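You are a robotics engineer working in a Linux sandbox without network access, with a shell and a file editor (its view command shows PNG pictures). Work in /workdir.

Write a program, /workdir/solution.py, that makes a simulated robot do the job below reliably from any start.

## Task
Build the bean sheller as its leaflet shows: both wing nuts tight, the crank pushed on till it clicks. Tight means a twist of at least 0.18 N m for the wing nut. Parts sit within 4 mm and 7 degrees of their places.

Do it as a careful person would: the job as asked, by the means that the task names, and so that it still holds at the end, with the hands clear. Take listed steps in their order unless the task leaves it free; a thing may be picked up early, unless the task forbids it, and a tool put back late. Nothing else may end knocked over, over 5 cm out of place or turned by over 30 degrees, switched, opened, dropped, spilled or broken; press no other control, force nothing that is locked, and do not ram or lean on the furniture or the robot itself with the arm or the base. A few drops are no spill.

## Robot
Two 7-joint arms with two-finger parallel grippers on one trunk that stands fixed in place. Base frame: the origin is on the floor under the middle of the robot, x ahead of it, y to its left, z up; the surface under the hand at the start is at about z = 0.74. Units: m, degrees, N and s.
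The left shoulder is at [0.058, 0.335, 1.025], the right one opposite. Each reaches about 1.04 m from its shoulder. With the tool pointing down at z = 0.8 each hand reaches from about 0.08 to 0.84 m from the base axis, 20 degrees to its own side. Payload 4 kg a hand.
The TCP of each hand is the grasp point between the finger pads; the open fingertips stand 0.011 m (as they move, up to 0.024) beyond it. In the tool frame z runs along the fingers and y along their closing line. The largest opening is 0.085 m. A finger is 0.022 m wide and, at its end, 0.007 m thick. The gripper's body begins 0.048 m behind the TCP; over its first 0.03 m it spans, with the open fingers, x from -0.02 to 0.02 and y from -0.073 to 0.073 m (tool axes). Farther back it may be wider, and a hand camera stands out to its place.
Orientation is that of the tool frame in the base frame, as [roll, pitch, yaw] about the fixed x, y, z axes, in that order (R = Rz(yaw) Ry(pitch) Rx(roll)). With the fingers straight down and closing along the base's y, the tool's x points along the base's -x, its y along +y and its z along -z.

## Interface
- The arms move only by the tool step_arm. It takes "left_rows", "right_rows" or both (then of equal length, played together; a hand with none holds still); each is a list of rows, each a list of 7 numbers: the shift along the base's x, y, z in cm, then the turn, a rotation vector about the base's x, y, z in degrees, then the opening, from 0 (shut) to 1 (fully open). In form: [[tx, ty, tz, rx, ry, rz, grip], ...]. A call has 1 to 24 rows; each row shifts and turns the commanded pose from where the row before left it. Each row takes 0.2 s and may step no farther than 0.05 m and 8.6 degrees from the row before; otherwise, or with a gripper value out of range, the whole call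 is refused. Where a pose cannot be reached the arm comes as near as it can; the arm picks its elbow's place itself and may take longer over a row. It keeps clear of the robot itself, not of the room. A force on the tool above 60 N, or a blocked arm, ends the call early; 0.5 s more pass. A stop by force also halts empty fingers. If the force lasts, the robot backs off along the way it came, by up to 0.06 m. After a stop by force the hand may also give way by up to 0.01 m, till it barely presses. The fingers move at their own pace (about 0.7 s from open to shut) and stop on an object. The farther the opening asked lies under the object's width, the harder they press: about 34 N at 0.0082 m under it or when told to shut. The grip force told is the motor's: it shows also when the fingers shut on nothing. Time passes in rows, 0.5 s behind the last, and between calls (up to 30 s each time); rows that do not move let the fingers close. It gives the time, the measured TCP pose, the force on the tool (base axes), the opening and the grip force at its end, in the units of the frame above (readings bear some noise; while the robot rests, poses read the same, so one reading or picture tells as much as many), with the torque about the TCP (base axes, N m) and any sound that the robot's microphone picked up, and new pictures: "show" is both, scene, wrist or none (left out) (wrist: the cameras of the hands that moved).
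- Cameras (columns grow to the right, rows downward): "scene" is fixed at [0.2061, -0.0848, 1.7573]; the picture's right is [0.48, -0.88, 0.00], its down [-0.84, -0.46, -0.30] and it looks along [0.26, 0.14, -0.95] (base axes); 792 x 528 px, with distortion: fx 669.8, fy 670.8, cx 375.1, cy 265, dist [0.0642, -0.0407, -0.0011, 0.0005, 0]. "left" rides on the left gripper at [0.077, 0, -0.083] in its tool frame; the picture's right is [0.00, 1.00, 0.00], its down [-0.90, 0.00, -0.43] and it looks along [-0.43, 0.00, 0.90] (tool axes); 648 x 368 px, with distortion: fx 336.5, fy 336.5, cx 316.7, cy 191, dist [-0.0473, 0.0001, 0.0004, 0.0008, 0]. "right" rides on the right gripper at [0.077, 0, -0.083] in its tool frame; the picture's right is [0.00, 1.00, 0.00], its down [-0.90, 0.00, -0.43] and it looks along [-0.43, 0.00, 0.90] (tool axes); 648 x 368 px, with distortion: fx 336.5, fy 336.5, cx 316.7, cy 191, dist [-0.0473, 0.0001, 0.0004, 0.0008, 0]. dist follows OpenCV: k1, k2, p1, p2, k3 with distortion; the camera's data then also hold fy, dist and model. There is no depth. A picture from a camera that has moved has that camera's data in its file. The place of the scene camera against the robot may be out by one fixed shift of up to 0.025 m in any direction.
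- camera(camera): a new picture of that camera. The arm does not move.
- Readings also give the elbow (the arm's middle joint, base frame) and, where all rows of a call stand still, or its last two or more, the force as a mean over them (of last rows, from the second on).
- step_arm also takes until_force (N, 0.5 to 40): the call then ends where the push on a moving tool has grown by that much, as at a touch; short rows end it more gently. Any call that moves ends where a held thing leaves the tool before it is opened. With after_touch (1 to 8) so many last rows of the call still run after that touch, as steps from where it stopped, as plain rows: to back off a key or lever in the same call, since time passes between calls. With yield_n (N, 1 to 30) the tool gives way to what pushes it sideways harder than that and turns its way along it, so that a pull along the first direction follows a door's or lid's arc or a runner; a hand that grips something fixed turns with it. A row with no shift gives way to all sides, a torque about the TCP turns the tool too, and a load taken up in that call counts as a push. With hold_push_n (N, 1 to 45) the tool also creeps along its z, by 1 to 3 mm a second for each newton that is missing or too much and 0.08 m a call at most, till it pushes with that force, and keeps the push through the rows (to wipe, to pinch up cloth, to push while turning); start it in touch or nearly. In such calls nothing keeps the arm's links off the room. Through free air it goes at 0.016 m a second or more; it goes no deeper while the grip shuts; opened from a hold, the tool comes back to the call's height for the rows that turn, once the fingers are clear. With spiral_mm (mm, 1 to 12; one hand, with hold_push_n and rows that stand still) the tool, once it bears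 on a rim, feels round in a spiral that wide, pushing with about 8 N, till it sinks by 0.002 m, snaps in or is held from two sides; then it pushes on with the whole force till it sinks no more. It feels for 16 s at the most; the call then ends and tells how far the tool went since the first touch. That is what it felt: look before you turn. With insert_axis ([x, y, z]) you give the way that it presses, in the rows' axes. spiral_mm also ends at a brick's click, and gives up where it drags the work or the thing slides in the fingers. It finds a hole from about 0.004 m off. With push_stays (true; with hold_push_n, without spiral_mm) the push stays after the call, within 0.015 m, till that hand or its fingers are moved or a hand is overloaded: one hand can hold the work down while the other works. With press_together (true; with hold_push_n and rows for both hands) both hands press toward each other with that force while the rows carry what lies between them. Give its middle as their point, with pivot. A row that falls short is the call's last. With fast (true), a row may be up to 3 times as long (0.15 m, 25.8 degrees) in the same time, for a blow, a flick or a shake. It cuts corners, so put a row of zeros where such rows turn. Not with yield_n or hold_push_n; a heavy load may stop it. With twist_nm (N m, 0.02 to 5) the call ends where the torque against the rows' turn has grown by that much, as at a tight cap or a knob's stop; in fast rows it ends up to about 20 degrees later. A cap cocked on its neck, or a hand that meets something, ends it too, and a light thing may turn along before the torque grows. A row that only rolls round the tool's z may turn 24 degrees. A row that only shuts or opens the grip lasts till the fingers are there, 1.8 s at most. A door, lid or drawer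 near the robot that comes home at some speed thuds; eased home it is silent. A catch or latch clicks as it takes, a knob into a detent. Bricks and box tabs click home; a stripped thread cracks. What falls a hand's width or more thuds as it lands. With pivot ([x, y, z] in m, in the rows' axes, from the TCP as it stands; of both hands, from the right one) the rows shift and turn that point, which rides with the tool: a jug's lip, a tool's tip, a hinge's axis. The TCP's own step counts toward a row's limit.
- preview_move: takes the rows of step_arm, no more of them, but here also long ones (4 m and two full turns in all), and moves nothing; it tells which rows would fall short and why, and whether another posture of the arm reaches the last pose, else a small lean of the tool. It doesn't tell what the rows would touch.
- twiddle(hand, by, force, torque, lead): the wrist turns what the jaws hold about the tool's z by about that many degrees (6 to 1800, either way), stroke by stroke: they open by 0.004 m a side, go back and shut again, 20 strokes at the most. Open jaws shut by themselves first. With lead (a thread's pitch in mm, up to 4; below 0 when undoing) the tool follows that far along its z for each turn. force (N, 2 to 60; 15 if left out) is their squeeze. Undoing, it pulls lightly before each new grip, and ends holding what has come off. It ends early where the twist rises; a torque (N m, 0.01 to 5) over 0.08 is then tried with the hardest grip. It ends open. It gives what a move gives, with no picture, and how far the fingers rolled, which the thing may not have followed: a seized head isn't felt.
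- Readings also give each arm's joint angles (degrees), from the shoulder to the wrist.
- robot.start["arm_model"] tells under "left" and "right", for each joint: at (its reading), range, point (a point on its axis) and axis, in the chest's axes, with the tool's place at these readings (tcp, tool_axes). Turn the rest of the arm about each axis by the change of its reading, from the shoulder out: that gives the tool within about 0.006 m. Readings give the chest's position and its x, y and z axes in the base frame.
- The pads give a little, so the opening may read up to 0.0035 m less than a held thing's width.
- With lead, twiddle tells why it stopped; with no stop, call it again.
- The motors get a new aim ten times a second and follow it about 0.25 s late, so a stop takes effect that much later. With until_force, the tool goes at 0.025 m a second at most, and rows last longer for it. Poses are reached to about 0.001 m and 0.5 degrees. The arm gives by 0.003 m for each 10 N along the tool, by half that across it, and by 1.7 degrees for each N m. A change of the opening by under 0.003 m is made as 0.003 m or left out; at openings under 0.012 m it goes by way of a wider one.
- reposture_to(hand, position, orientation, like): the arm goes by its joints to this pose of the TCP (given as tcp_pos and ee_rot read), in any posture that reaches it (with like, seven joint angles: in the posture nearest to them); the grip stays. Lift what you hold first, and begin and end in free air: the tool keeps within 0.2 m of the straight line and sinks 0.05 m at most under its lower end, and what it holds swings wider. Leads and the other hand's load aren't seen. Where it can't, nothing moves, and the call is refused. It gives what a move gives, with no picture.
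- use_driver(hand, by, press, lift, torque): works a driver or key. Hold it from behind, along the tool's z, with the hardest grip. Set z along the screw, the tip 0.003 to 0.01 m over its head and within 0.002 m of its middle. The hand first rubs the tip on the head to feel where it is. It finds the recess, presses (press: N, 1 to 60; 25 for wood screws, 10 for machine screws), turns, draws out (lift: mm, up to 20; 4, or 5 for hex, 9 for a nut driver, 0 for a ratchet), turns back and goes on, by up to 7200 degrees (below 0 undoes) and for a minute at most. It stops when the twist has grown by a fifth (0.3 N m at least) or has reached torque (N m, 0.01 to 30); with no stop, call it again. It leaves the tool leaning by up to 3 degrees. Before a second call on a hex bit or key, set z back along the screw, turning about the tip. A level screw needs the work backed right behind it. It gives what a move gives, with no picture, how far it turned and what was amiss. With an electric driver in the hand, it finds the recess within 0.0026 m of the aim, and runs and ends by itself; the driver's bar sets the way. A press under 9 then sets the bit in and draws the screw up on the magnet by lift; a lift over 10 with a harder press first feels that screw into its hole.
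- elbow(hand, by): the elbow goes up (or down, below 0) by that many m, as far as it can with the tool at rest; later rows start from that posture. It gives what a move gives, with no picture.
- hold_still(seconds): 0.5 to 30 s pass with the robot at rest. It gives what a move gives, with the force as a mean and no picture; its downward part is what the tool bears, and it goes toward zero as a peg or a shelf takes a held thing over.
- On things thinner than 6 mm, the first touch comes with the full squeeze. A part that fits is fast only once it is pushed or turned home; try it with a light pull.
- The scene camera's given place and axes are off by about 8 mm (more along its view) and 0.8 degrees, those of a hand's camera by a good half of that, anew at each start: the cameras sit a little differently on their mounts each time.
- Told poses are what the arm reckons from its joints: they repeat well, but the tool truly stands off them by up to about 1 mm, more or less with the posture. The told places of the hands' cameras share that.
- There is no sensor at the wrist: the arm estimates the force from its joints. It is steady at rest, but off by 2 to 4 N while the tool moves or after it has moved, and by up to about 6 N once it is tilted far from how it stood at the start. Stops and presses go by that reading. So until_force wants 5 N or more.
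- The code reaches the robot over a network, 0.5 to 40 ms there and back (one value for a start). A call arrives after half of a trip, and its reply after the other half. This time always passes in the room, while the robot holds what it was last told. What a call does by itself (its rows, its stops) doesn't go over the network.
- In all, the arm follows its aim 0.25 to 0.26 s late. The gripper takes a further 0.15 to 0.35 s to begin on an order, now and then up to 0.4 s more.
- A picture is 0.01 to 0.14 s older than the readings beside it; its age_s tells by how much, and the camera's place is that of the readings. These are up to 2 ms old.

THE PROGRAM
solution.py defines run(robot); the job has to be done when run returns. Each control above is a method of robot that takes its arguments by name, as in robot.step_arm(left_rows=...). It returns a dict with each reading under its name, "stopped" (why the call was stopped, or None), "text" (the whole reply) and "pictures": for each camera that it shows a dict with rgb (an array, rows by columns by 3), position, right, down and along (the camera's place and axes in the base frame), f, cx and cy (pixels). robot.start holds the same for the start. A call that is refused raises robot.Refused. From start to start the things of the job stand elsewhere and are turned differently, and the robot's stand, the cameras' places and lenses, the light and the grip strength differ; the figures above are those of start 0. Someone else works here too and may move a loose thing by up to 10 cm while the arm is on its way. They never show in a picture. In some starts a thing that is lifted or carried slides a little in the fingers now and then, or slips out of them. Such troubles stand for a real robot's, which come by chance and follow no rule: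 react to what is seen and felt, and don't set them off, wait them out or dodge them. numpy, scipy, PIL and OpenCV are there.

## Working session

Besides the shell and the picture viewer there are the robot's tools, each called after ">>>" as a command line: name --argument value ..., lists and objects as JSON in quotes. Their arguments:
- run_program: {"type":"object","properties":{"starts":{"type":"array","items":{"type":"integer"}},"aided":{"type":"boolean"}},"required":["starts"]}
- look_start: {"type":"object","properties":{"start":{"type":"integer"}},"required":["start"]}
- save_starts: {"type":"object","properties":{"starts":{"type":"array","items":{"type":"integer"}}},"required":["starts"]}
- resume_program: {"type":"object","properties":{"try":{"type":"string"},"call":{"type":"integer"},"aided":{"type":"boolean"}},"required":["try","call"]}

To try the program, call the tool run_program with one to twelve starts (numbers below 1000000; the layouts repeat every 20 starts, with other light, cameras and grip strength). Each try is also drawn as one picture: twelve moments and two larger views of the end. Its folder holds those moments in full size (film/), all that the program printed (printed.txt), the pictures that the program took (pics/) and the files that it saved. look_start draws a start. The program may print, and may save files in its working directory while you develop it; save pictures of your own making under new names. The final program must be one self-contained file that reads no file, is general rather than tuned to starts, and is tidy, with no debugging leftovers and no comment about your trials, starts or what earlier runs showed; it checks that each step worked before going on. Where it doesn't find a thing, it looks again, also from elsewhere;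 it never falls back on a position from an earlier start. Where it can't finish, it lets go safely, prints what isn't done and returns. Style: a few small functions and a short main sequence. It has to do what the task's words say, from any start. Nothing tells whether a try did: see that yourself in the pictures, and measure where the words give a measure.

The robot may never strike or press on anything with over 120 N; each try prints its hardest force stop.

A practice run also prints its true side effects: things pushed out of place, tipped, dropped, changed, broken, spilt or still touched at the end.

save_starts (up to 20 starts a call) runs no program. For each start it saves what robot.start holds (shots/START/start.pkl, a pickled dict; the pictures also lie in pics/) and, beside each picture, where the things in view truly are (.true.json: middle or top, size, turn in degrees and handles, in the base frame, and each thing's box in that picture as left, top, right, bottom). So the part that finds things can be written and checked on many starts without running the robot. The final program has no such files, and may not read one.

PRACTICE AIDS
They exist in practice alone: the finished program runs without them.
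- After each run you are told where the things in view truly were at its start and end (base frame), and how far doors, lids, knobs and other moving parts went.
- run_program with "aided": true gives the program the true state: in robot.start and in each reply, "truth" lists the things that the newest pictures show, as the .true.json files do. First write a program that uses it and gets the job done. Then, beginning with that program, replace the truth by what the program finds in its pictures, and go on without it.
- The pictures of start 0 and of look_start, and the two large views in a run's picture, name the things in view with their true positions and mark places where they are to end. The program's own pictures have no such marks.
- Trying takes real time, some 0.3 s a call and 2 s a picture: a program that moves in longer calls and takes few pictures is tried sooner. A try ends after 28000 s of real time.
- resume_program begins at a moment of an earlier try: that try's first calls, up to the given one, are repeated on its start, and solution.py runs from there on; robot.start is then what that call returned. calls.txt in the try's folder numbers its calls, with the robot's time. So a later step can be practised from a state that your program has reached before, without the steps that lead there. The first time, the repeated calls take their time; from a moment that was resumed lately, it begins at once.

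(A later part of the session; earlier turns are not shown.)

>>> run_program --starts '[0,21,22,23,36,6]' --aided true

```text
start 0: the program ran to its end; ended at 1341 s after 659 calls; force stops 0; side effects: none; picture: runs/012_start0/film.png
truly, at the start (base frame, m): side frame middle [0.573, 0.23, 0.811], turned -90.0 degrees; brass bearing middle [0.556, -0.162, 0.76], turned -20.0 degrees; white bearing middle [0.56, -0.098, 0.767], turned 118.0 degrees; black bearing middle [0.589, -0.282, 0.764], turned 165.0 degrees; red buffer middle [0.639, -0.23, 0.748], turned 11.0 degrees; side frame middle [0.573, 0.29, 0.811], turned -90.0 degrees; brass bearing middle [0.642, -0.298, 0.755], turned -112.0 degrees; white bearing middle [0.526, -0.205, 0.767], turned -90.0 degrees; black bearing middle [0.57, -0.234, 0.764], turned 97.0 degrees; red buffer middle [0.671, -0.242, 0.748], turned 93.0 degrees; black roller middle [0.477, 0.347, 0.772], turned 0.0 degrees; white roller middle [0.407, 0.336, 0.772], turned 0.0 degrees; feed chute middle [0.666, 0.436, 0.774], turned -21.0 degrees; gear guard middle [0.672, 0.34, 0.795], turned 163.0 degrees; top plate middle [0.333, 0.335, 0.765], turned -90.0 degrees; pod pan middle [0.318, 0.035, 0.765], turned -22.0 degrees
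truly, at the end (base frame, m): side frame middle [0.503, -0.022, 0.825], turned 89.0 degrees; brass bearing middle [0.503, 0.102, 0.814], turned 90.0 degrees; white bearing middle [0.503, -0.022, 0.837], turned 90.0 degrees; black bearing middle [0.503, 0.102, 0.865], turned -90.0 degrees; side frame middle [0.503, 0.102, 0.825], turned 90.0 degrees; brass bearing middle [0.503, -0.023, 0.814], turned 89.0 degrees; white bearing middle [0.503, 0.102, 0.837], turned -90.0 degrees; black bearing middle [0.503, -0.022, 0.865], turned 90.0 degrees; red buffer middle [0.503, 0.102, 0.877], turned -76.0 degrees; black roller middle [0.503, 0.052, 0.822], turned 0.0 degrees; white roller middle [0.503, 0.04, 0.853], turned 0.0 degrees; feed chute middle [0.455, 0.04, 0.8], turned -90.0 degrees; top plate middle [0.503, 0.039, 0.89], turned 90.0 degrees; pod pan middle [0.568, 0.039, 0.782], turned -90.0 degrees; wing nut middle [0.375, -0.361, 0.759], turned 150.0 degrees; wing nut middle [0.316, -0.112, 0.759], turned -171.0 degrees
cpu 116.875299721

start 21: the program ran to its end; ended at 1148 s after 572 calls; force stops 0; side effects: none; picture: runs/012_start21/film.png
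truly, at the start (base frame, m): side frame middle [0.573, 0.08, 0.811], turned -90.0 degrees; brass bearing middle [0.551, -0.305, 0.76], turned -34.0 degrees; white bearing middle [0.683, -0.354, 0.755], turned 124.0 degrees; black bearing middle [0.661, -0.452, 0.752], turned 5.0 degrees; red buffer middle [0.672, -0.405, 0.748], turned -98.0 degrees; side frame middle [0.573, 0.14, 0.811], turned -90.0 degrees; brass bearing middle [0.621, -0.365, 0.76], turned -155.0 degrees; white bearing middle [0.552, -0.234, 0.767], turned 4.0 degrees; black bearing middle [0.538, -0.405, 0.764], turned -91.0 degrees; red buffer middle [0.57, -0.462, 0.76], turned 24.0 degrees; black roller middle [0.477, 0.197, 0.772], turned 0.0 degrees; white roller middle [0.407, 0.186, 0.772], turned 0.0 degrees; feed chute middle [0.546, 0.237, 0.786], turned -164.0 degrees; gear guard middle [0.731, 0.303, 0.753], turned 6.0 degrees; top plate middle [0.333, 0.185, 0.765], turned -90.0 degrees; pod pan middle [0.295, -0.171, 0.765], turned 84.0 degrees
truly, at the end (base frame, m): side frame middle [0.503, -0.049, 0.825], turned -90.0 degrees; brass bearing middle [0.503, -0.048, 0.814], turned -90.0 degrees; white bearing middle [0.503, -0.048, 0.837], turned -90.0 degrees; black bearing middle [0.504, -0.172, 0.865], turned -90.0 degrees; red buffer middle [0.504, -0.048, 0.879], turned 48.0 degrees; side frame middle [0.504, -0.172, 0.825], turned -90.0 degrees; brass bearing middle [0.504, -0.172, 0.814], turned 91.0 degrees; white bearing middle [0.503, -0.172, 0.837], turned 90.0 degrees; black bearing middle [0.503, -0.048, 0.865], turned 90.0 degrees; red buffer middle [0.503, -0.172, 0.875], turned 51.0 degrees; black roller middle [0.503, -0.099, 0.822], turned 0.0 degrees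; white roller middle [0.503, -0.11, 0.853], turned 0.0 degrees; feed chute middle [0.454, -0.11, 0.8], turned -90.0 degrees; gear guard middle [0.731, 0.303, 0.753], turned 6.0 degrees; top plate middle [0.504, -0.109, 0.89], turned -90.0 degrees; pod pan middle [0.568, -0.111, 0.779], turned -90.0 degrees
cpu 97.367377092

start 22: the program ran to its end; ended at 1221 s after 589 calls; force stops 0; side effects: none; picture: runs/012_start22/film.png
truly, at the start (base frame, m): side frame middle [0.623, 0.28, 0.811], turned -90.0 degrees; brass bearing middle [0.581, -0.114, 0.76], turned -174.0 degrees; white bearing middle [0.652, -0.159, 0.767], turned 59.0 degrees; black bearing middle [0.716, -0.155, 0.752], turned 50.0 degrees; red buffer middle [0.733, -0.274, 0.748], turned -46.0 degrees; side frame middle [0.623, 0.34, 0.811], turned -90.0 degrees; brass bearing middle [0.625, -0.044, 0.76], turned 43.0 degrees; white bearing middle [0.672, -0.236, 0.767], turned 121.0 degrees; black bearing middle [0.591, -0.207, 0.764], turned -108.0 degrees; red buffer middle [0.632, -0.256, 0.76], turned -174.0 degrees; black roller middle [0.528, 0.397, 0.772], turned 0.0 degrees; white roller middle [0.458, 0.386, 0.772], turned 0.0 degrees; feed chute middle [0.627, 0.485, 0.786], turned -90.0 degrees; gear guard middle [0.745, 0.399, 0.762], turned -89.0 degrees; top plate middle [0.383, 0.385, 0.765], turned -90.0 degrees; pod pan middle [0.355, 0.025, 0.765], turned 42.0 degrees
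truly, at the end (base frame, m): side frame middle [0.554, 0.028, 0.825], turned -90.0 degrees; brass bearing middle [0.555, 0.152, 0.814], turned 90.0 degrees; white bearing middle [0.555, 0.152, 0.837], turned 90.0 degrees; black bearing middle [0.555, 0.028, 0.865], turned -90.0 degrees; red buffer middle [0.555, 0.153, 0.878], turned -12.0 degrees; side frame middle [0.554, 0.152, 0.825], turned 90.0 degrees; brass bearing middle [0.555, 0.027, 0.814], turned 90.0 degrees; white bearing middle [0.555, 0.028, 0.837], turned 90.0 degrees; black bearing middle [0.555, 0.152, 0.865], turned -90.0 degrees; black roller middle [0.555, 0.101, 0.822], turned 0.0 degrees; white roller middle [0.555, 0.091, 0.853], turned 0.0 degrees; feed chute middle [0.514, 0.098, 0.801], turned 90.0 degrees; gear guard middle [0.745, 0.399, 0.762], turned -89.0 degrees; top plate middle [0.554, 0.09, 0.89], turned -90.0 degrees; pod pan middle [0.618, 0.089, 0.782], turned -90.0 degrees; wing nut middle [0.641, -0.312, 0.759], turned 76.0 degrees
cpu 101.385774022

start 23: the program ran to its end; ended at 1107 s after 567 calls; force stops 0; side effects: none; picture: runs/012_start23/film.png
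truly, at the start (base frame, m): side frame middle [0.623, 0.13, 0.811], turned -90.0 degrees; brass bearing middle [0.616, -0.211, 0.76], turned 86.0 degrees; white bearing middle [0.724, -0.423, 0.755], turned -71.0 degrees; black bearing middle [0.643, -0.4, 0.764], turned -141.0 degrees; red buffer middle [0.577, -0.302, 0.76], turned 131.0 degrees; side frame middle [0.623, 0.19, 0.811], turned -90.0 degrees; brass bearing middle [0.713, -0.37, 0.748], turned -144.0 degrees; white bearing middle [0.702, -0.281, 0.754], turned -54.0 degrees; black bearing middle [0.583, -0.251, 0.764], turned 80.0 degrees; red buffer middle [0.573, -0.411, 0.76], turned -54.0 degrees; black roller middle [0.527, 0.247, 0.772], turned 0.0 degrees; white roller middle [0.457, 0.236, 0.772], turned 0.0 degrees; feed chute middle [0.677, 0.338, 0.786], turned -33.0 degrees; gear guard middle [0.761, 0.252, 0.753], turned -3.0 degrees; top plate middle [0.383, 0.235, 0.765], turned -90.0 degrees; pod pan middle [0.401, 0.066, 0.765], turned 84.0 degrees
truly, at the end (base frame, m): side frame middle [0.552, -0.122, 0.825], turned -90.0 degrees; brass bearing middle [0.553, -0.122, 0.814], turned 89.0 degrees; white bearing middle [0.554, 0.004, 0.837], turned 89.0 degrees; black bearing middle [0.554, 0.003, 0.865], turned -89.0 degrees; red buffer middle [0.554, 0.003, 0.879], turned 105.0 degrees; side frame middle [0.554, 0.003, 0.825], turned -90.0 degrees; brass bearing middle [0.554, 0.003, 0.814], turned 90.0 degrees; white bearing middle [0.553, -0.122, 0.837], turned 89.0 degrees; black roller middle [0.554, -0.046, 0.822], turned -1.0 degrees; white roller middle [0.553, -0.059, 0.853], turned 0.0 degrees; feed chute middle [0.505, -0.061, 0.8], turned -90.0 degrees; gear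 guard middle [0.761, 0.252, 0.753], turned -3.0 degrees; top plate middle [0.553, -0.059, 0.89], turned -90.0 degrees; pod pan middle [0.618, -0.061, 0.779], turned -90.0 degrees; wing nut middle [0.427, -0.164, 0.759], turned 105.0 degrees; wing nut middle [0.439, -0.406, 0.759], turned 28.0 degrees
cpu 173.512895425

start 36: the program ran to its end; ended at 1149 s after 578 calls; force stops 0; side effects: none; picture: runs/012_start36/film.png
truly, at the start (base frame, m): side frame middle [0.623, 0.28, 0.811], turned -90.0 degrees; brass bearing middle [0.613, -0.038, 0.76], turned -45.0 degrees; white bearing middle [0.7, -0.144, 0.755], turned -42.0 degrees; black bearing middle [0.702, -0.271, 0.752], turned -107.0 degrees; red buffer middle [0.621, -0.251, 0.76], turned -58.0 degrees; side frame middle [0.623, 0.34, 0.811], turned -90.0 degrees; brass bearing middle [0.695, -0.205, 0.748], turned 0.0 degrees; white bearing middle [0.634, -0.106, 0.767], turned -91.0 degrees; black bearing middle [0.587, -0.205, 0.764], turned -26.0 degrees; red buffer middle [0.576, -0.275, 0.76], turned -90.0 degrees; black roller middle [0.527, 0.397, 0.772], turned 0.0 degrees; white roller middle [0.457, 0.386, 0.772], turned 0.0 degrees; feed chute middle [0.626, 0.437, 0.786], turned 11.0 degrees; gear guard middle [0.706, 0.387, 0.795], turned 13.0 degrees; top plate middle [0.383, 0.385, 0.765], turned -90.0 degrees; pod pan middle [0.379, 0.185, 0.765], turned 10.0 degrees
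truly, at the end (base frame, m): side frame middle [0.554, 0.027, 0.825], turned 90.0 degrees; brass bearing middle [0.553, 0.153, 0.814], turned -90.0 degrees; side frame middle [0.553, 0.153, 0.825], turned 90.0 degrees; brass bearing middle [0.554, 0.027, 0.814], turned -90.0 degrees; white bearing middle [0.554, 0.153, 0.837], turned -90.0 degrees; black bearing middle [0.554, 0.152, 0.865], turned 90.0 degrees; red buffer middle [0.553, 0.153, 0.875], turned 145.0 degrees; black roller middle [0.553, 0.104, 0.822], turned 0.0 degrees; white roller middle [0.554, 0.092, 0.853], turned 0.0 degrees; feed chute middle [0.505, 0.089, 0.8], turned -90.0 degrees; top plate middle [0.553, 0.089, 0.888], turned 90.0 degrees; pod pan middle [0.618, 0.091, 0.779], turned 90.0 degrees; wing nut middle [0.389, -0.056, 0.759], turned -16.0 degrees; wing nut middle [0.45, -0.301, 0.759], turned -155.0 degrees; sheller crank middle [0.408, -0.125, 0.762], turned -180.0 degrees; sheller base middle [0.567, 0.11, 0.829], turned -90.0 degrees
cpu 159.064693096

start 6: the program ran to its end; ended at 1137 s after 597 calls; force stops 0; side effects: none; picture: runs/012_start6/film.png
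truly, at the start (base frame, m): side frame middle [0.673, 0.23, 0.811], turned -90.0 degrees; brass bearing middle [0.656, -0.074, 0.76], turned 163.0 degrees; white bearing middle [0.677, -0.137, 0.767], turned 71.0 degrees; black bearing middle [0.769, -0.186, 0.752], turned 107.0 degrees; red buffer middle [0.638, -0.293, 0.76], turned -90.0 degrees; side frame middle [0.673, 0.29, 0.811], turned -90.0 degrees; brass bearing middle [0.69, -0.252, 0.76], turned -179.0 degrees; white bearing middle [0.767, -0.29, 0.755], turned 36.0 degrees; black bearing middle [0.748, -0.234, 0.752], turned -85.0 degrees; red buffer middle [0.625, -0.13, 0.76], turned -8.0 degrees; black roller middle [0.577, 0.347, 0.772], turned 0.0 degrees; white roller middle [0.507, 0.336, 0.772], turned 0.0 degrees; gear guard middle [0.764, 0.318, 0.795], turned -110.0 degrees; top plate middle [0.433, 0.335, 0.765], turned -90.0 degrees; pod pan middle [0.403, 0.135, 0.765], turned -1.0 degrees; wing nut middle [0.466, -0.286, 0.759], turned -5.0 degrees
truly, at the end (base frame, m): side frame middle [0.604, -0.022, 0.825], turned 92.0 degrees; brass bearing middle [0.604, 0.103, 0.814], turned -90.0 degrees; white bearing middle [0.603, -0.022, 0.837], turned 91.0 degrees; red buffer middle [0.604, 0.104, 0.879], turned -153.0 degrees; side frame middle [0.604, 0.103, 0.825], turned -90.0 degrees; brass bearing middle [0.603, -0.021, 0.814], turned 91.0 degrees; white bearing middle [0.604, 0.104, 0.837], turned 90.0 degrees; black bearing middle [0.604, 0.104, 0.865], turned -90.0 degrees; black roller middle [0.604, 0.053, 0.822], turned 0.0 degrees; white roller middle [0.604, 0.042, 0.853], turned 0.0 degrees; feed chute middle [0.555, 0.04, 0.8], turned -90.0 degrees; top plate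 middle [0.604, 0.041, 0.89], turned 90.0 degrees; pod pan middle [0.668, 0.04, 0.782], turned -90.0 degrees; wing nut middle [0.468, -0.287, 0.759], turned -5.0 degrees; wing nut middle [0.444, -0.254, 0.759], turned -174.0 degrees; sheller crank middle [0.458, -0.175, 0.762], turned -180.0 degrees
cpu 106.751036674
```

```bash
cd /workdir/runs; grep -h SNAG 012*/log.txt | cut -c1-120; for s in 21; do echo == $s; grep -A100 "saved 9" 012_start$s/log.txt | cut -c1-150 | grep -v "gripped\|base seen\|saved"; done; echo; for s in 0 22 6; do grep -A20 "move pod pan" 012_start$s/log.txt | cut -c1-150 | grep -v "gripped\|base seen\|saved" | awk '/move feed/{exit}1'; done; grep "chute" 012_start22/log.txt;  grep -A3 "move feed" 012_start22/log.txt
```

```text
[437 876s] SNAG the red buffer is not between the fingers
[458 942s] SNAG the red buffer is not between the fingers
[517 1076s] SNAG the pod pan has left the fingers
[580 1197s] SNAG the feed chute has left the fingers
[432 887s] SNAG the red buffer is not between the fingers
[84 243s] SNAG no clear way for the left hand
== 21
[389 800s] move red buffer right 6.7 [ 169.23 -294.56    9.2   -46.51  173.57   -0.14] [  0.    62.   141.27 180.     0.    -0.  ] True
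[392 807s] before grasp [ 0.78  0.22  0.07 -0.07 -0.1   1.23] 0.5 TRUE [-1.1 -0.7 -0. ] tilt 0 vs 0
[401 818s] in hand [ 0.11 -0.01 -0.23 -0.18  0.23 -0.02] 0.44 14.9 TRUE [ 1.  -0.2  0.7] tilt 0 vs 0
[405 827s] in hand [ 1.26 -0.12 -0.7   0.12 -1.79 -0.03] 0.42 14.9 TRUE [-0.7 -0.7  1.3] tilt 1 vs 2
[405 827s] mate seen [ 0.12  0.15 -0.01  0.    0.01 -0.1 ] 0.56
[413 836s] sink None [-0.4   0.09  2.67  0.39  0.08 -0.  ] [ 0.9 -1.8  3.5]
[415 853s] spiral [0.94 5.14 0.04 0.17 0.29 2.9 ] [-3.1  1.9  8.5]
[416 854s] sink None [-0.44 -0.1   0.05 -0.02  0.38  0.3 ] [-3.3  2.5  9.7]
[425 868s] seated [ 2.01 -1.02  4.5   0.81  1.95 -0.27] 0.47 4.81 TRUE [ 2. -1.  6.] tilt 8 vs 0
[426 869s] move red buffer right 6.8 [  67.47 -351.64   21.13   46.5   173.54   -0.07] [   0.    -62.    141.27    0.   -180.      0.  ] True
[429 877s] before grasp [ 0.44 -0.06  0.04  0.11 -0.19  2.19] 0.51 TRUE [-1.  -0.3  0.1] tilt 0 vs 1
[438 888s] in hand [ 0.29 -0.02 -0.   -0.06 -2.65  0.05] 0.44 14.4 TRUE [ 1.2 -0.3  0. ] tilt 0 vs 3
[441 892s] in hand [-0.56  0.01 -0.41  0.23  3.44 -0.01] 0.46 14.4 TRUE [-0.   0.3  0.7] tilt 3 vs 3
[441 892s] mate seen [ 0.6  -0.34 -0.01  0.02  0.01 -0.31] 0.5
[449 901s] sink stopped in row 5 (right hand): the force on the tool changed [-0.11  0.91  3.12 -0.03  0.12  0.12] [ 0.9 -2.5  0.1]
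[451 918s] spiral [-0.19  3.29 -1.38  0.27  0.32  2.72] [-1.3  0.4  6.3]
[452 919s] sink None [-0.13 -0.32 -1.38  0.07 -0.08  0.02] [-0.2  1.5  5.9]
[459 941s] seated [ 2.35 -0.55  5.05 -0.64  2.99  0.1 ] 0.45 5.5 TRUE [2. 0. 6.] tilt 8 vs 0
[460 942s] move pod pan left 5.4 [-233.5   -58.38   18.6   132.75  120.6     0.8 ] [  89.9     0.     33.25  127.28 -127.28    0.  ] True
[464 951s] before grasp [ 0.06 -1.62 -0.98  0.07  0.33 -0.46] 0.24 TRUE [-0.2  1.4  1.3] tilt 0 vs 1
[473 962s] in hand [ 0.34  0.18 -0.26  0.12 -0.65 -0.11] 0.29 2.9 TRUE [ 1.4  0.6 -0.8] tilt 1 vs 1
[477 977s] in hand [ 0.18 -0.14 -0.01 -0.72 -0.13 -0.02] 0.4 2.9 TRUE [ 1.7  0.4 -0.5] tilt 0 vs 1
[484 985s] sink stopped in row 6 (left hand): the force on the tool changed  [-0.72  0.59  4.73  0.28  0.39 -0.34] [-3.7   0.79  3.8 ]
[485 986s] nudge False [ 0.88  1.09  5.02 -0.13 -0.31  0.27] [-2.3  -1.11  4.7 ]
[486 988s] nudge False [ 0.37 -0.31  4.3   0.27 -0.11 -0.33] [-2.01  2.19  7.1 ]
[487 989s] nudge False [ 0.65 -0.35  4.19  0.17  0.09  0.06] [-3.3   1.59  6.9 ]
[488 991s] sink stopped in row 4 (left hand): the force on the tool changed  [ 0.44  0.14  4.38 -0.03  0.29  0.06] [-3.8   1.39  3.6 ]
[490 998s] spiral [ 1.14  0.44 -2.   -1.23  0.29  0.36] [-3.    0.99  1.6 ]
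[491 999s] sink None [-0.14  0.24 -1.55 -0.13 -0.01 -0.14] [-2.5   0.39  0.7 ]
[492 1000s] nudge False [-0.14  1.74 -1.05 -0.13 -0.01 -0.14] [-3.   -1.71  0.2 ]
[493 1002s] nudge False [ 0.41 -0.31 -1.31  0.27  0.09  0.26] [-3.61  3.19  1.1 ]
[494 1003s] nudge False [ 0.41 -0.38 -1.51  0.07  0.09  0.16] [-1.91  4.09  2.  ]
[495 1004s] sink None [-0.18 -0.43 -1.5  -0.03 -0.11  0.17] [-1.31  2.6   0.3 ]
[501 1020s] seated [ 1.25  0.14  0.45  1.49 -0.4  -0.1 ] 0.32 1.79 TRUE [ 0.6 -1.   0. ] tilt 0 vs 0
[502 1021s] move feed chute left 1.0 [  41.69  350.62   52.99  145.69 -105.61   -0.6 ] [-51.9    0.    67.97 180.     0.     0.  ] True
[507 1037s] before grasp [-0.27  0.87 -0.32  0.5   0.03 -1.93] 0.36 TRUE [ 0.7 -0.3  0.8] tilt 0 vs 1
[516 1048s] in hand [-0.56 -0.01  0.2  -0.72  0.65 -0.  ] 0.42 55.9 TRUE [ 0.9 -1.2 -1.6] tilt 1 vs 0
[520 1059s] in hand [-0.19  0.08 -0.02 -0.21  0.87  0.06] 0.39 55.9 TRUE [ 0.1  0.1 -1.7] tilt 0 vs 1
[527 1067s] sink stopped in row 6 (left hand): the force on the tool changed  [ 0.09 -0.79 16.79 -0.13 -0.15 -0.14] [-3.3   0.89  2.4 ]
[529 1073s] spiral [-1.18  0.67 -1.4  -0.52 -0.55  0.57] [-2.    1.19  1.7 ]
[530 1074s] sink None [ 0.08 -0.01 -1.31 -0.02  0.05  0.06] [-2.8   1.29  2.5 ]
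[537 1085s] seated [-1.16  0.33 -0.7   0.4  -0.18 -0.06] 0.4 -0.41 TRUE [-0.4  0.  -0.5] tilt 0 vs 0
[538 1086s] move top plate right 1.6 [-170.37  294.84   11.69  127.22 -127.24   -0.16] [   0.      0.    134.97  127.28 -127.28    0.  ] True
[542 1096s] before grasp [ 0.18  0.21 -0.2   0.09  0.   -0.02] 0.56 TRUE [ 0.2 -0.1  0.5] tilt 0 vs 0
[551 1108s] in hand [ 0.35 -0.01  0.03 -0.07  0.46  0.15] 0.56 55.9 TRUE [-0.6 -0.4 -0.5] tilt 0 vs 1
[554 1112s] in hand [-0.09 -0.08 -0.05 -0.13  0.08 -0.02] 0.53 55.9 TRUE [ 0.4  0.5 -0.3] tilt 1 vs 0
[561 1121s] sink stopped in row 15 (right hand): the force on the tool change [ 0.67  0.06  2.97 -0.42 -0.45  0.05] [ 0.  -0.3 -1.7]
[563 1138s] spiral [ 0.34  0.42 -0.22 -0.22 -0.35 -0.35] [ 0.7 -2.6  4.7]
[564 1140s] sink None [ 0.1   0.2  -0.22 -0.22 -0.35 -0.05] [-1.5 -2.6  6.3]
[571 1147s] seated [ 0.5   1.03  1.28  1.18 -0.29  0.16] 0.49 2.96 TRUE [1. 1. 2.] tilt 1 vs 0

[504 1058s] move pod pan right 4.4 [-176.87   19.28   18.78 -176.38   33.81    0.59] [  89.9     0.     33.25  127.28 -127.28    0.  ] True
[507 1064s] before grasp [ 0.06  0.92 -0.78  1.32 -1.38 -0.82] 0.24 TRUE [ 1.4 -1.3  1.4] tilt 0 vs 2
[516 1075s] in hand [ 0.26  0.14 -0.41  0.11 -0.24  0.13] 0.29 2.9 TRUE [ 1.1  0.8 -1.1] tilt 2 vs 2
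[517 1076s] SNAG the pod pan has left the fingers
[530 1113s] found pod pan [-170.86   26.35  -14.79    0.53   -0.26   78.68] [0.24 0.75]
[530 1113s] move pod pan left 4.6 [-165.78   51.05   18.68 -178.61   17.71    0.28] [  89.9     0.     33.25  127.28 -127.28    0.  ] True
[533 1122s] before grasp [ 0.07  0.3  -0.29  0.68 -0.73 -1.36] 0.26 TRUE [ 0.8 -0.3  1.1] tilt 0 vs 1
[542 1133s] in hand [-0.47  0.07 -0.13  0.46 -1.    0.39] 0.36 2.9 TRUE [ 2.1 -0.3 -0.7] tilt 1 vs 2
[546 1143s] in hand [-0.1  -0.25  3.76 -0.42 -0.05 -0.35] 0.4 2.9 TRUE [ 0.8 -0.9 -1.2] tilt 1 vs 0
[553 1150s] sink stopped in row 6 (left hand): the force on the tool changed  [-0.06 -0.17  4.24  0.12  0.48  0.15] [-0.49  2.2   3.6 ]
[554 1152s] nudge False [-0.32  2.12  3.82  0.02 -0.02  0.26] [ 0.3 -1.5  5.4]
[555 1154s] nudge False [ 0.07  0.45  2.89  0.42 -0.32 -0.33] [-0.89  3.    5.5 ]
[556 1155s] nudge False [ 0.81  0.1   2.2  -0.08  0.38  0.15] [-1.39  4.    6.3 ]
[557 1156s] sink None [ 1.23 -0.06  0.08  0.22 -0.12  0.06] [0.31 3.9  8.3 ]
[566 1175s] seated [ 0.42 -0.25  1.91  0.09  2.25  0.26] 0.34 3.05 TRUE [ 0.6 -1.   3. ] tilt 7 vs 0
[478 1014s] move pod pan left 5.0 [-215.42  -45.76   19.53 -167.46  -63.78    1.58] [  89.9     0.     33.25  127.28 -127.28    0.  ] True
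[482 1024s] before grasp [ 0.41  0.14 -0.66  0.83 -0.9  -0.04] 0.25 TRUE [ 0.4 -0.3  0.9] tilt 0 vs 2
[491 1035s] in hand [-0.28  0.21  0.2  -0.01 -0.35 -0.07] 0.31 2.7 TRUE [ 0.4  0.5 -1.1] tilt 2 vs 2
[495 1047s] in hand [ 0.14 -0.26  0.48 -0.39  0.02  0.14] 0.38 2.7 TRUE [ 2.3 -0.  -1.5] tilt 1 vs 0
[502 1055s] sink stopped in row 6 (left hand): the force on the tool changed  [-0.41 -0.16  4.17  0.04  0.41 -0.29] [ 1.  -1.   1.7]
[503 1057s] nudge False [ 0.2   2.02  4.36 -0.36 -0.09  0.32] [ 1.4 -2.6  3.6]
[504 1059s] nudge False [ 0.2   0.8   3.25  0.54 -0.09 -0.19] [-0.2  1.5  4. ]
[505 1060s] nudge False [ 0.21  0.38  2.68  0.44  0.21 -0.29] [0.4 2.3 5.4]
[506 1061s] sink None [ 1.02  0.16  1.18 -0.06  0.21  0.21] [1.1  2.99 9.5 ]
[516 1082s] seated [ 1.02 -0.41  1.62 -0.31  1.78  0.36] 0.35 2.68 TRUE [ 0.6 -1.   3. ] tilt 7 vs 0
[483 919s] move pod pan left 5.6 [-199.94  120.46   18.12 -179.85    0.31   -0.45] [  89.9     0.     33.25  127.28 -127.28    0.  ] True
[487 931s] before grasp [-0.6  -0.02 -0.46 -0.73 -0.22 -0.49] 0.23 TRUE [ 0.7 -0.1  1.7] tilt 0 vs 1
[496 942s] in hand [-0.11  0.14 -1.3   1.16 -2.02  0.52] 0.29 2.9 TRUE [ 1.3 -0.4 -0.5] tilt 0 vs 1
[500 952s] in hand [-0.1  -0.2   0.47 -0.8   0.12 -0.32] 0.36 2.9 TRUE [ 0.7  0.4 -0.9] tilt 2 vs 1
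[507 959s] sink stopped in row 6 (left hand): the force on the tool changed  [ 0.27 -0.06  4.26  0.27 -0.18  0.03] [-3.6 -2.6 -2.2]
[508 961s] nudge False [ 0.11  2.34  4.11  0.27 -0.08  0.02] [-3.  -2.4 -0.1]
[509 963s] nudge False [-0.01  0.23  3.48  0.17  0.32 -0.09] [-2.3  0.3  1.1]
[510 964s] nudge False [0.06 0.13 3.25 0.07 0.02 0.02] [-2.2  1.1  3.4]
[511 965s] sink None [ 0.1   0.18  1.89 -0.03  0.12  0.02] [-2.3 -0.1  7.6]
[520 985s] seated [ 0.02 -0.33  2.12 -0.54  1.51  0.11] 0.33 3.21 TRUE [-0.4  0.   3. ] tilt 7 vs 0
[38 173s] found feed chute [ 78.25 394.52 -13.83  -0.46   1.03 179.64] [0.27 0.85]
[517 1083s] move feed chute left 0.8 [ 77.9  395.31  54.14   0.56 179.71  -1.03] [-51.9    0.    67.97 180.     0.     0.  ] True
[558 1181s] == saved 13 feed chute
[517 1083s] move feed chute left 0.8 [ 77.9  395.31  54.14   0.56 179.71  -1.03] [-51.9    0.    67.97 180.     0.     0.  ] True
[521 1087s] before grasp [-0.01  0.85 -0.69  0.15  0.05 -0.15] 0.27 TRUE [ 0.1 -0.8  0. ] tilt 0 vs 1
[528 1097s] gripped 55.9 35.7 [0.5 0.5 0.4] [-0.35  0.07 -0.07  0.18  0.2   0.4 ]
[530 1099s] in hand [-1.62 -0.17  0.7  -0.6  -3.84 -0.19] 0.39 55.9 TRUE [ 3.3 -0.6 -1.2] tilt 0 vs 4
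```

```bash
cd /workdir/dev; wc -l src/*; cat src/10_geom* src/20_models*
```

```text
  183 src/10_geom.py
  143 src/20_models.py
  239 src/30_view.py
  144 src/35_find.py
   82 src/40_kin.py
  213 src/50_arm.py
  157 src/60_bench.py
  146 src/70_plan.py
  197 src/80_steps.py
 1504 total
"""Builds the bean sheller. Lengths are in mm, angles in degrees, poses are 4 x 4 matrices in the bench's frame."""
import itertools
from collections import Counter, namedtuple
from contextlib import suppress
from functools import cache, cached_property

import cv2
import numpy as np
from scipy.spatial.transform import Rotation

X, Y, Z = np.eye(3)


# ---------------------------------------------------------------- poses and solids

def unit(v):
    return v / np.maximum(np.linalg.norm(v, axis=-1, keepdims=True), 1e-12)


def turn(axis, degrees):
    return cv2.Rodrigues(unit(np.asarray(axis, float)) * np.radians(degrees))[0]


def rotvec(R):
    return Rotation.from_matrix(R).as_rotvec()


def pose(p=(0, 0, 0), R=np.eye(3)):
    T = np.eye(4)
    T[:3, :3], T[:3, 3] = R, p
    return T


def inv(T):
    return pose(-T[:3, :3].T @ T[:3, 3], T[:3, :3].T)


def apply(T, points):
    return np.asarray(points, float) @ T[:3, :3].T + T[:3, 3]


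def shifted(T, by):
    return pose(T[:3, 3] + by, T[:3, :3])


def backed(T, by):
    """The tool pose T drawn back along its fingers."""
    return shifted(T, -by * T[:3, 2])


def twisted(T, twist):
    """T shifted by twist[:3] and turned about its own origin by the rotation vector twist[3:]."""
    return pose(T[:3, 3] + twist[:3], cv2.Rodrigues(np.asarray(twist[3:], float))[0] @ T[:3, :3])


def offset(A, B):
    """The twist that takes pose A to pose B."""
    return np.r_[B[:3, 3] - A[:3, 3], rotvec(B[:3, :3] @ A[:3, :3].T)]


def apart(A, B):
    twist = offset(A, B)
    return np.linalg.norm(twist[:3]), np.degrees(np.linalg.norm(twist[3:]))


class Prism:
    """A convex outline drawn out along one of the axes 0, 1, 2; the outline uses the two other axes in their order."""

    def __init__(self, outline, axis, low, high):
        outline = np.array(outline, float)
        self.n = n = len(outline)
        self.corners = np.concatenate([np.insert(outline, axis, level, axis=1) for level in (low, high)])
        along = np.eye(3)[axis]
        sides = unit(np.cross(np.roll(self.corners[:n], -1, 0) - self.corners[:n], along))
        sides *= np.sign(np.sum(sides * (self.corners[:n] - self.corners.mean(0)), 1))[:, None]
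        self.normals = np.r_[sides, [-along, along]]
        self.levels = (self.corners @ self.normals.T).max(0)

    def edges(self):
        """Each edge's ends, the normals of its two faces, and whether it only stands for a smooth surface."""
        n, c, m = self.n, self.corners, self.normals
        for i in range(n):
            j = (i + 1) % n
            yield c[i], c[j], m[i], m[n], False
            yield c[n + i], c[n + j], m[i], m[n + 1], False
            yield c[i], c[n + i], m[i - 1 if i else n - 1], m[i], m[i - 1 if i else n - 1] @ m[i] > 0.9


def box(x0, x1, y0, y1, z0, z1):
    (x0, x1), (y0, y1), (z0, z1) = sorted((x0, x1)), sorted((y0, y1)), sorted((z0, z1))
    return Prism([(x0, y0), (x1, y0), (x1, y1), (x0, y1)], 2, z0, z1)


def circle(radius, centre=(0, 0), n=20):
    angles = np.arange(n) * 2 * np.pi / n
    return np.c_[np.cos(angles), np.sin(angles)] * radius * 1.006 + centre


def rod(radius, axis, low, high, centre=(0, 0)):
    return Prism(circle(radius, centre), axis, min(low, high), max(low, high))


def fence(x, y, wall, z0, z1, at=(0, 0)):
    """Four walls round an opening of half sizes x and y."""
    u, v = at
    return [piece for s in (-1, 1) for piece in (box(u + s * x, u + s * (x + wall), v - y - wall, v + y + wall, z0, z1),
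                                                  box(u - x, u + x, v + s * y, v + s * (y + wall), z0, z1))]


def hole(radius, axis, level, facing, centre=(0, 0)):
    """The rim of a bore in a face, as edges that are only drawn."""
    rim = np.insert(circle(radius, centre), axis, level, axis=1)
    return [(a, b, np.eye(3)[axis] * facing, np.eye(3)[axis] * facing, False) for a, b in zip(rim, np.roll(rim, -1, 0))]


class Shape:
    """A union of prisms, with points sampled along its true edges."""

    def __init__(self, pieces, marks=(), spacing=1.5):
        self.pieces, self.marks, self.spacing = pieces, marks, spacing
        self.normals = np.concatenate([p.normals for p in pieces]).astype(np.float32)
        self.levels = np.concatenate([p.levels for p in pieces]).astype(np.float32)
        self.first = np.cumsum([0] + [len(p.levels) for p in pieces[:-1]])
        self.corners = np.concatenate([p.corners for p in pieces])
        self.starts = np.cumsum([len(p.corners) for p in pieces[:-1]], dtype=int)
        self.low, self.high = self.corners.min(0), self.corners.max(0)
        self.centre = (self.low + self.high) / 2
        self.radius = np.linalg.norm(self.corners - self.centre, axis=1).max()

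    def distance(self, points):
        """A lower bound of each point's distance from the surface; below 0 inside."""
        heights = self.normals @ points.T.astype(np.float32) - self.levels[:, None]
        return np.min([h.max(0) for h in np.split(heights, self.first[1:])], axis=0)

    def hides(self, points, eye):
        """Which points this shape hides from the eye."""
        points = points.astype(np.float32)
        slack = (self.levels - np.float32(0.12))[:, None] - self.normals @ points.T
        rate = self.normals @ (eye.astype(np.float32) - points).T
        t = slack / np.where(np.abs(rate) < 1e-6, np.float32(1e-6), rate)
        enter, leave = np.where(rate <= -1e-6, t, 0), np.where(rate <= -1e-6, 1, t)
        pieces = zip(np.split(enter, self.first[1:]), np.split(leave, self.first[1:]))
        return np.any([a.max(0) < b.min(0) for a, b in pieces], axis=0)

    def _sampled(self, edges):
        rows = []
        for a, b, m1, m2, smooth in edges:
            count = max(1, round(np.linalg.norm(b - a) / self.spacing))
            rows += [np.r_[a + (b - a) * (i + 0.5) / count, unit(b - a), m1, m2, smooth] for i in range(count)]
        return np.array(rows).reshape(-1, 13)

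    @cached_property
    def lines(self):
        """Rows of point, tangent, both face normals and a smoothness flag; seams and buried edges are left out."""
        rows = self._sampled(edge for piece in self.pieces for edge in piece.edges())
        u = rows[:, 6:9]
        v = np.cross(rows[:, 3:6], u)
        angles = np.radians(np.arange(22.5, 360, 45))
        inside = sum(self.distance(rows[:, :3] + 0.2 * (u * np.cos(a) + v * np.sin(a))) < 0 for a in angles)
        keep = np.where(rows[:, 12] > 0, inside <= 5, (inside != 4) & (inside < 8))
        return np.r_[rows[keep], self._sampled(self.marks)]

    @cached_property
    def probes(self):
        """Points along all edges, close enough together to notice a collision."""
        ends = [(a, b) for piece in self.pieces for a, b, *_ in piece.edges()]
        return np.concatenate([np.linspace(a, b, 1 + int(np.linalg.norm(b - a) / (2.5 * self.spacing)), endpoint=False)
                               for a, b in ends] + [self.corners])

    def nearest(self, points, limit):
        """The least distance of the points from the shape, up to the limit."""
        points = points[np.all((points > self.low - limit) & (points < self.high + limit), axis=1)]
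        return min(limit, self.distance(points).min()) if len(points) else limit


def clearance(movers, solids, limit):
    """The least gap between two lists of (shape, pose), up to the limit."""
    for (a, Ta), (b, Tb) in itertools.product(movers, solids):
        T = inv(Tb) @ Ta
        centre, extent = apply(T, a.centre), np.abs(T[:3, :3]) @ (a.high - a.centre) + limit
        if limit > 0 and np.all((centre + extent > b.low) & (centre - extent < b.high)):
            limit = a.nearest(apply(inv(T), b.probes), b.nearest(apply(T, a.probes), limit))
    return limit


# ---------------------------------------------------------------- the bench, the hand and the parts
# The bench's frame has its origin on top of the sheller's base, midway between the side frames.

BOTH = (-1, 1)
FIRST_GUESS = (530, 0, 766)
TABLE, MAT = -26, -14
MAT_X, MAT_Y = (-214, 123), (-403, 432.5)
STUDS = [(20, 62), (-20, -62)]
STUD_TOP = 139.5


def rounded(u0, u1, v0, v1, radius):
    corners = [(u1 - radius, v1 - radius), (u0 + radius, v1 - radius), (u0 + radius, v0 + radius), (u1 - radius, v0 + radius)]
    return [(u + radius * np.cos(a), v + radius * np.sin(a))
            for k, (u, v) in enumerate(corners) for a in np.radians(90 * k + np.arange(11.25, 90, 22.5))]


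BASE = Shape([Prism(rounded(-74.3, 101, MAT, 0, 2), 1, -82.7, 122.9), Prism(rounded(-83.9, 124.1, MAT, 0, 2), 0, -73.1, 99.8),
              *(rod(2.7, 2, 0, STUD_TOP, at) for at in STUDS), *(rod(2.5, 2, 0, 12.7, (-x, y)) for x, y in STUDS),
              *fence(22.8, 10.9, 3.8, 0, 11.3, (0, 103.9)), *fence(29.9, 46.2, 3.4, 0, 5.3, (64.4, 0)),
              *fence(7.6, 7.6, 4, 0, 17.3, (-51.9, 0))], spacing=2.5)
BOARD = Shape([box(-254, 530, -700, 700, TABLE - 40, TABLE), box(*MAT_X, *MAT_Y, TABLE, MAT)], spacing=4)
STANDS = Shape([*(box(x + s * 4.7, x + s * 10.3, y - 4, y + 4, MAT, 8) for x in (-25, -95) for y in (233, 357) for s in BOTH),
                *(box(-200, -140, y - 4, y + 4, MAT, -6) for y in (255, 335)),
                *fence(22.7, 10.7, 4, MAT, -5, (70, 317)), *fence(7.6, 7.6, 4, MAT, 3, (70, 395))])
ROOM = Shape([box(-900, 600, -900, -700, -700, 1200), box(-900, 130, -700, -630, 390, 430),
              box(530, 700, -900, 900, -700, 1200), box(460, 530, -500, 900, 390, 430)], spacing=40)
SHEET = Shape([Prism([(0, 0), (1, 0), (140.5, 262), (139.5, 262)], 1, -210, 210), box(1, 185, -210, 210, 0, 1)], spacing=6)
EASEL = Shape([Prism([(0, 0), (185, 0), (185, 5), (143, 263), (139, 263)], 1, -210, 210)], spacing=4)
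HALO = Shape([box(-120, 120, -120, 120, -150, 0)], spacing=40)
UNSEEN = Shape([box(-250, 260, -480, 480, TABLE, STUD_TOP)], spacing=100)

DOWN = np.diag([-1.0, 1, -1])
WIDEST = 85
CAMERA = pose((77, 0, -83), turn(Y, -25.52) @ np.array([Y, -X, Z]).T)
HAND = Shape([Prism([(-25, -48), (25, -48), (43, -80), (43, -102), (-43, -102), (-43, -80)], 0, -20, 20), rod(39, 2, -215, -98),
              Prism([(87, -81), (98, -105), (75, -116), (63, -92)], 1, -13, 13), box(35, 70, -7, 7, -126, -102),
              box(-56, -31, -17, 17, -121, -82), box(35, 79, -47, 47, -170, -134)], spacing=2.5)


def tip_reach(opening):
    """How far the fingertips stand beyond the TCP."""
    return np.sqrt(57.15 ** 2 - (37.6 - (WIDEST - opening) / 2) ** 2) - 32.3


@cache
def pads(opening):
    tip = tip_reach(opening)
    outline = [(-10.85, tip - 37.2), (10.85, tip - 37.2), (10.85, tip - 3), (7.85, tip), (-7.85, tip), (-10.85, tip - 3)]
    return Shape([Prism(outline, 1, *sorted((s * opening / 2, s * (opening / 2 + 6.7)))) for s in BOTH], spacing=1)


OPEN_PADS = [Shape([pad], [(*(np.array([10.85, s * 43.95, z]) for z in (-26, 8)), X, X, False)], 1) for pad, s in zip(pads(WIDEST).pieces, BOTH)]


@cache
def fingers(opening):
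    tip, y = tip_reach(opening), opening / 2
    links = [(y + 1, tip - 38), (y + 14, tip - 38), (y + 33, tip - 45), (63 + y / 4, -68), (63 + y / 4, -92), (7, -82)]
    return Shape([*pads(opening).pieces, *(box(-7.5, 7.5, s * (y + 7), s * (y + 13.5), tip - 40, tip - 6) for s in BOTH),
                  *(Prism([(s * u, v) for u, v in links], 0, -18, 18) for s in BOTH)], spacing=1.2)


def bearing(height, groove_below, groove_above, *more):
    return Shape([box(-4.5, 4.5, -12, 12, groove_below, height - groove_above), *more,
                  *(box(s * 4.5, s * 10.1, -12, 12, 0, height) for s in BOTH),
                  *(box(s * 10.1, s * 13.9, t * 8.8, t * 12, 0, height) for s in BOTH for t in BOTH)], spacing=1.2)


def roller(shaft_end):
    return Shape([rod(15, 1, -32, 32), rod(4, 1, shaft_end, 102), rod(16.2, 1, 92, 100),
                  *(rod(6.8, 1, s * 45.5, s * 49) for s in BOTH)], spacing=2)


def bores(radius, height, centres):
    return [edge for at in centres for edge in hole(radius, 2, 0, -1, at) + hole(radius, 2, height, 1, at)]


def half_turns(*axes):
    turns = [pose()]
    for axis, centre in axes:
        turns += [pose(centre) @ pose(R=turn(axis, 180)) @ pose(-np.array(centre)) @ T for T in turns]
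    return turns


class Kind:
    """A sort of part.

    tint, tinted: its colour and the pieces that have it.   rests: which way may be up when it lies loose.
    grips: (point, closing axis, width, cost).   flips, round_about: the turns that leave it as it is.
    perch: how high above the mat its stand holds it.   fall: how far above its seat it may be let go.
    squashed: its shape between the fingers, if it is soft.
    """

    def __init__(self, name, shape, tint, rests, grips, flips=(pose(),), round_about=None, tinted=slice(None), perch=0, fall=0,
                 squashed=None):
        self.held = squashed or shape
        self.name, self.shape, self.tint, self.rests, self.grips = name, shape, tint, unit(np.array(rests, float)), grips
        self.flips, self.round_about, self.patch, self.perch, self.fall = flips, round_about, Shape(shape.pieces[tinted]), perch, fall
        rolls = [pose()] if round_about is None else [pose(R=turn(round_about, a)) for a in range(0, 360, 30)]
        self.alike = [flip @ roll for flip in flips for roll in rolls]


HALF_TURN = half_turns((Z, (0, 0, 0)))
FRAME = Kind("side frame",
             Shape([*(box(s * 11, s * 30, -8, 8, *z) for z in ((117, 118), (0, 117)) for s in BOTH), box(-11, 11, -8, 8, 0, 40)],
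                   bores(3.6, 118, [(-20, 0), (20, 0)]), 2), "steel", [Z],
             [((0, 0, 100), X, 60, 0), ((0, 0, 60), X, 60, 2), ((20, 0, 90), Y, 16, 6), ((15, 0, 25), Y, 16, 6)], HALF_TURN, tinted=slice(2))
BRASS = Kind("brass bearing", bearing(16, 0, 4), "yellow", [Z, -Z, X, Y],
             [((0, 0, 10), Y, 24, 0), ((0, 0, 8), X, 28, 6), ((0, 0, 8), Z, 16, 6), ((0, 0, 16), Y, 24, 9), ((0, 0, 16), X, 28, 10)],
             HALF_TURN, fall=36)
WHITE = Kind("white bearing", bearing(31, 4, 4), "white", [Z, X, Y],
             [((0, 0, 27), Y, 24, 0), ((0, 0, 18), Y, 24, 1), ((0, 0, 15.5), X, 28, 6), ((0, 0, 15.5), Z, 31, 6)],
             half_turns((Z, (0, 0, 0)), (X, (0, 0, 15.5))), fall=24)
BLACK = Kind("black bearing", bearing(13, 4, 0, rod(2.7, 2, 13, 24)), "black", [Z, X, Y, X - Z, 1.2 * Y - Z],
             [((0, 0, 11), Y, 24, 0), ((0, 0, 7), X, 28, 6), *(((0, 0, 24), turn(Z, a) @ X, 5.4, 9) for a in range(0, 180, 45))],
             HALF_TURN, fall=15)
BUFFER = Kind("red buffer", Shape([rod(8.2, 2, 0, 16)], bores(3.5, 16, [(0, 0)]), 1.2), "red", [Z, X],
              [((0, 0, 16), X, 16, 0), ((0, 0, 8), X, 16, 1)], half_turns((X, (0, 0, 8))), Z, fall=6,
              squashed=Shape([Prism(circle(1) * (6.9, 7.9), 2, 0, 16)], bores(3.4, 16, [(0, 0)]), 1.2))
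BLACK_ROLLER = Kind("black roller", roller(-78), "black", [Z], [((0, 6, 0), X, 30, 0)], round_about=Y, tinted=slice(1), perch=4)
WHITE_ROLLER = Kind("white roller", roller(-100), "white", [Z], [((0, 6, 0), X, 30, 0)], round_about=Y, tinted=slice(1), perch=4)
PAN = Kind("pod pan", Shape([Prism(rounded(-27, 27, -45, 45, 5), 2, 0, 1), *(box(s * 25.8, s * 27, -41, 41, 1, 26) for s in BOTH),
                             *(box(-23, 23, s * 43.8, s * 45, 1, 26) for s in BOTH)], spacing=2), "steel", [Z],
           [((0, 0, 14), X, 54, 0), ((25.5, 0, 14), X, 3, 1), ((0, 43.5, 14), Y, 3, 3)], HALF_TURN)
CHUTE = Kind("feed chute", Shape([box(-25, 33.5, -28, 28, 53, 55.5), box(-25, -22.5, -25.5, 25.5, 55.5, 62),
                                  *(box(-25, 33.5, s * 25.5, s * 28, 55.5, 69) for s in BOTH), box(-7, 7, -7, 7, 0, 53)], spacing=2),
             "yellow", [Z, *(axis * s + 0.4 * Z for axis in (X, Y) for s in BOTH)],
             [((0, 0, 62), Y, 56, 0), ((-10, 0, 62), Y, 56, 1), ((0, 0, 28), X, 14, 6), ((0, 0, 28), Y, 14, 6)], tinted=slice(4))
PLATE = Kind("top plate", Shape([box(-28, 28, -74, 74, 0, 8)], bores(3.75, 8, STUDS), 2), "green", [Z], [((0, 0, 6), X, 56, 0)], HALF_TURN,
             perch=9)
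NUT = Kind("wing nut", Shape([rod(7.2, 2, 0, 10), *(Prism([(s * 6, 0.5), (s * 16.8, 7), (s * 18, 19.5), (s * 11, 19), (s * 6, 9.5)], 1, -1.4, 1.4)
                                                     for s in BOTH)], bores(2.9, 10, [(0, 0)]), 1),
           "steel", [Y, Y - 0.6 * Z, Z], [((0, 0, 15), X, 35, 0), ((0, 0, 9.4), Z, 19, 8)], HALF_TURN)
GUARD = Kind("gear guard", Shape([box(-22, 22, -9.5, 9.5, 0, 12), box(-22, 22, 7.5, 9.5, 12, 111), box(-22, 22, -16.5, 7.5, 109, 111),
                                  *(box(s * 20, s * 22, -16.5, 7.5, 41, 109) for s in BOTH)], spacing=2),
             "red", [Z, X, -X, Y, -Y], [((0, -2, 98), X, 44, 0), *(((s * 14, -3.5, 103), Y, 26, 6) for s in BOTH)])
CRANK = Kind("crank", Shape([rod(9.8, 1, -22, 0), box(-55, 0, -22, -16, -6.5, 6.5), rod(10, 1, -58, -22, (-50, 0))], hole(4.1, 1, 0, 1)),
             "green", [Z, -Z], [((0, -2, 0), X, 20, 0)], tinted=slice(2))
KIT = [PLATE, GUARD, CHUTE, CRANK, WHITE_ROLLER, BLACK_ROLLER, PAN, FRAME, FRAME, BUFFER, BUFFER, BRASS, BRASS, BLACK, BLACK, WHITE, WHITE, NUT, NUT]
LEAFLET = Kind("leaflet", SHEET, "steel", [Z], [])
```

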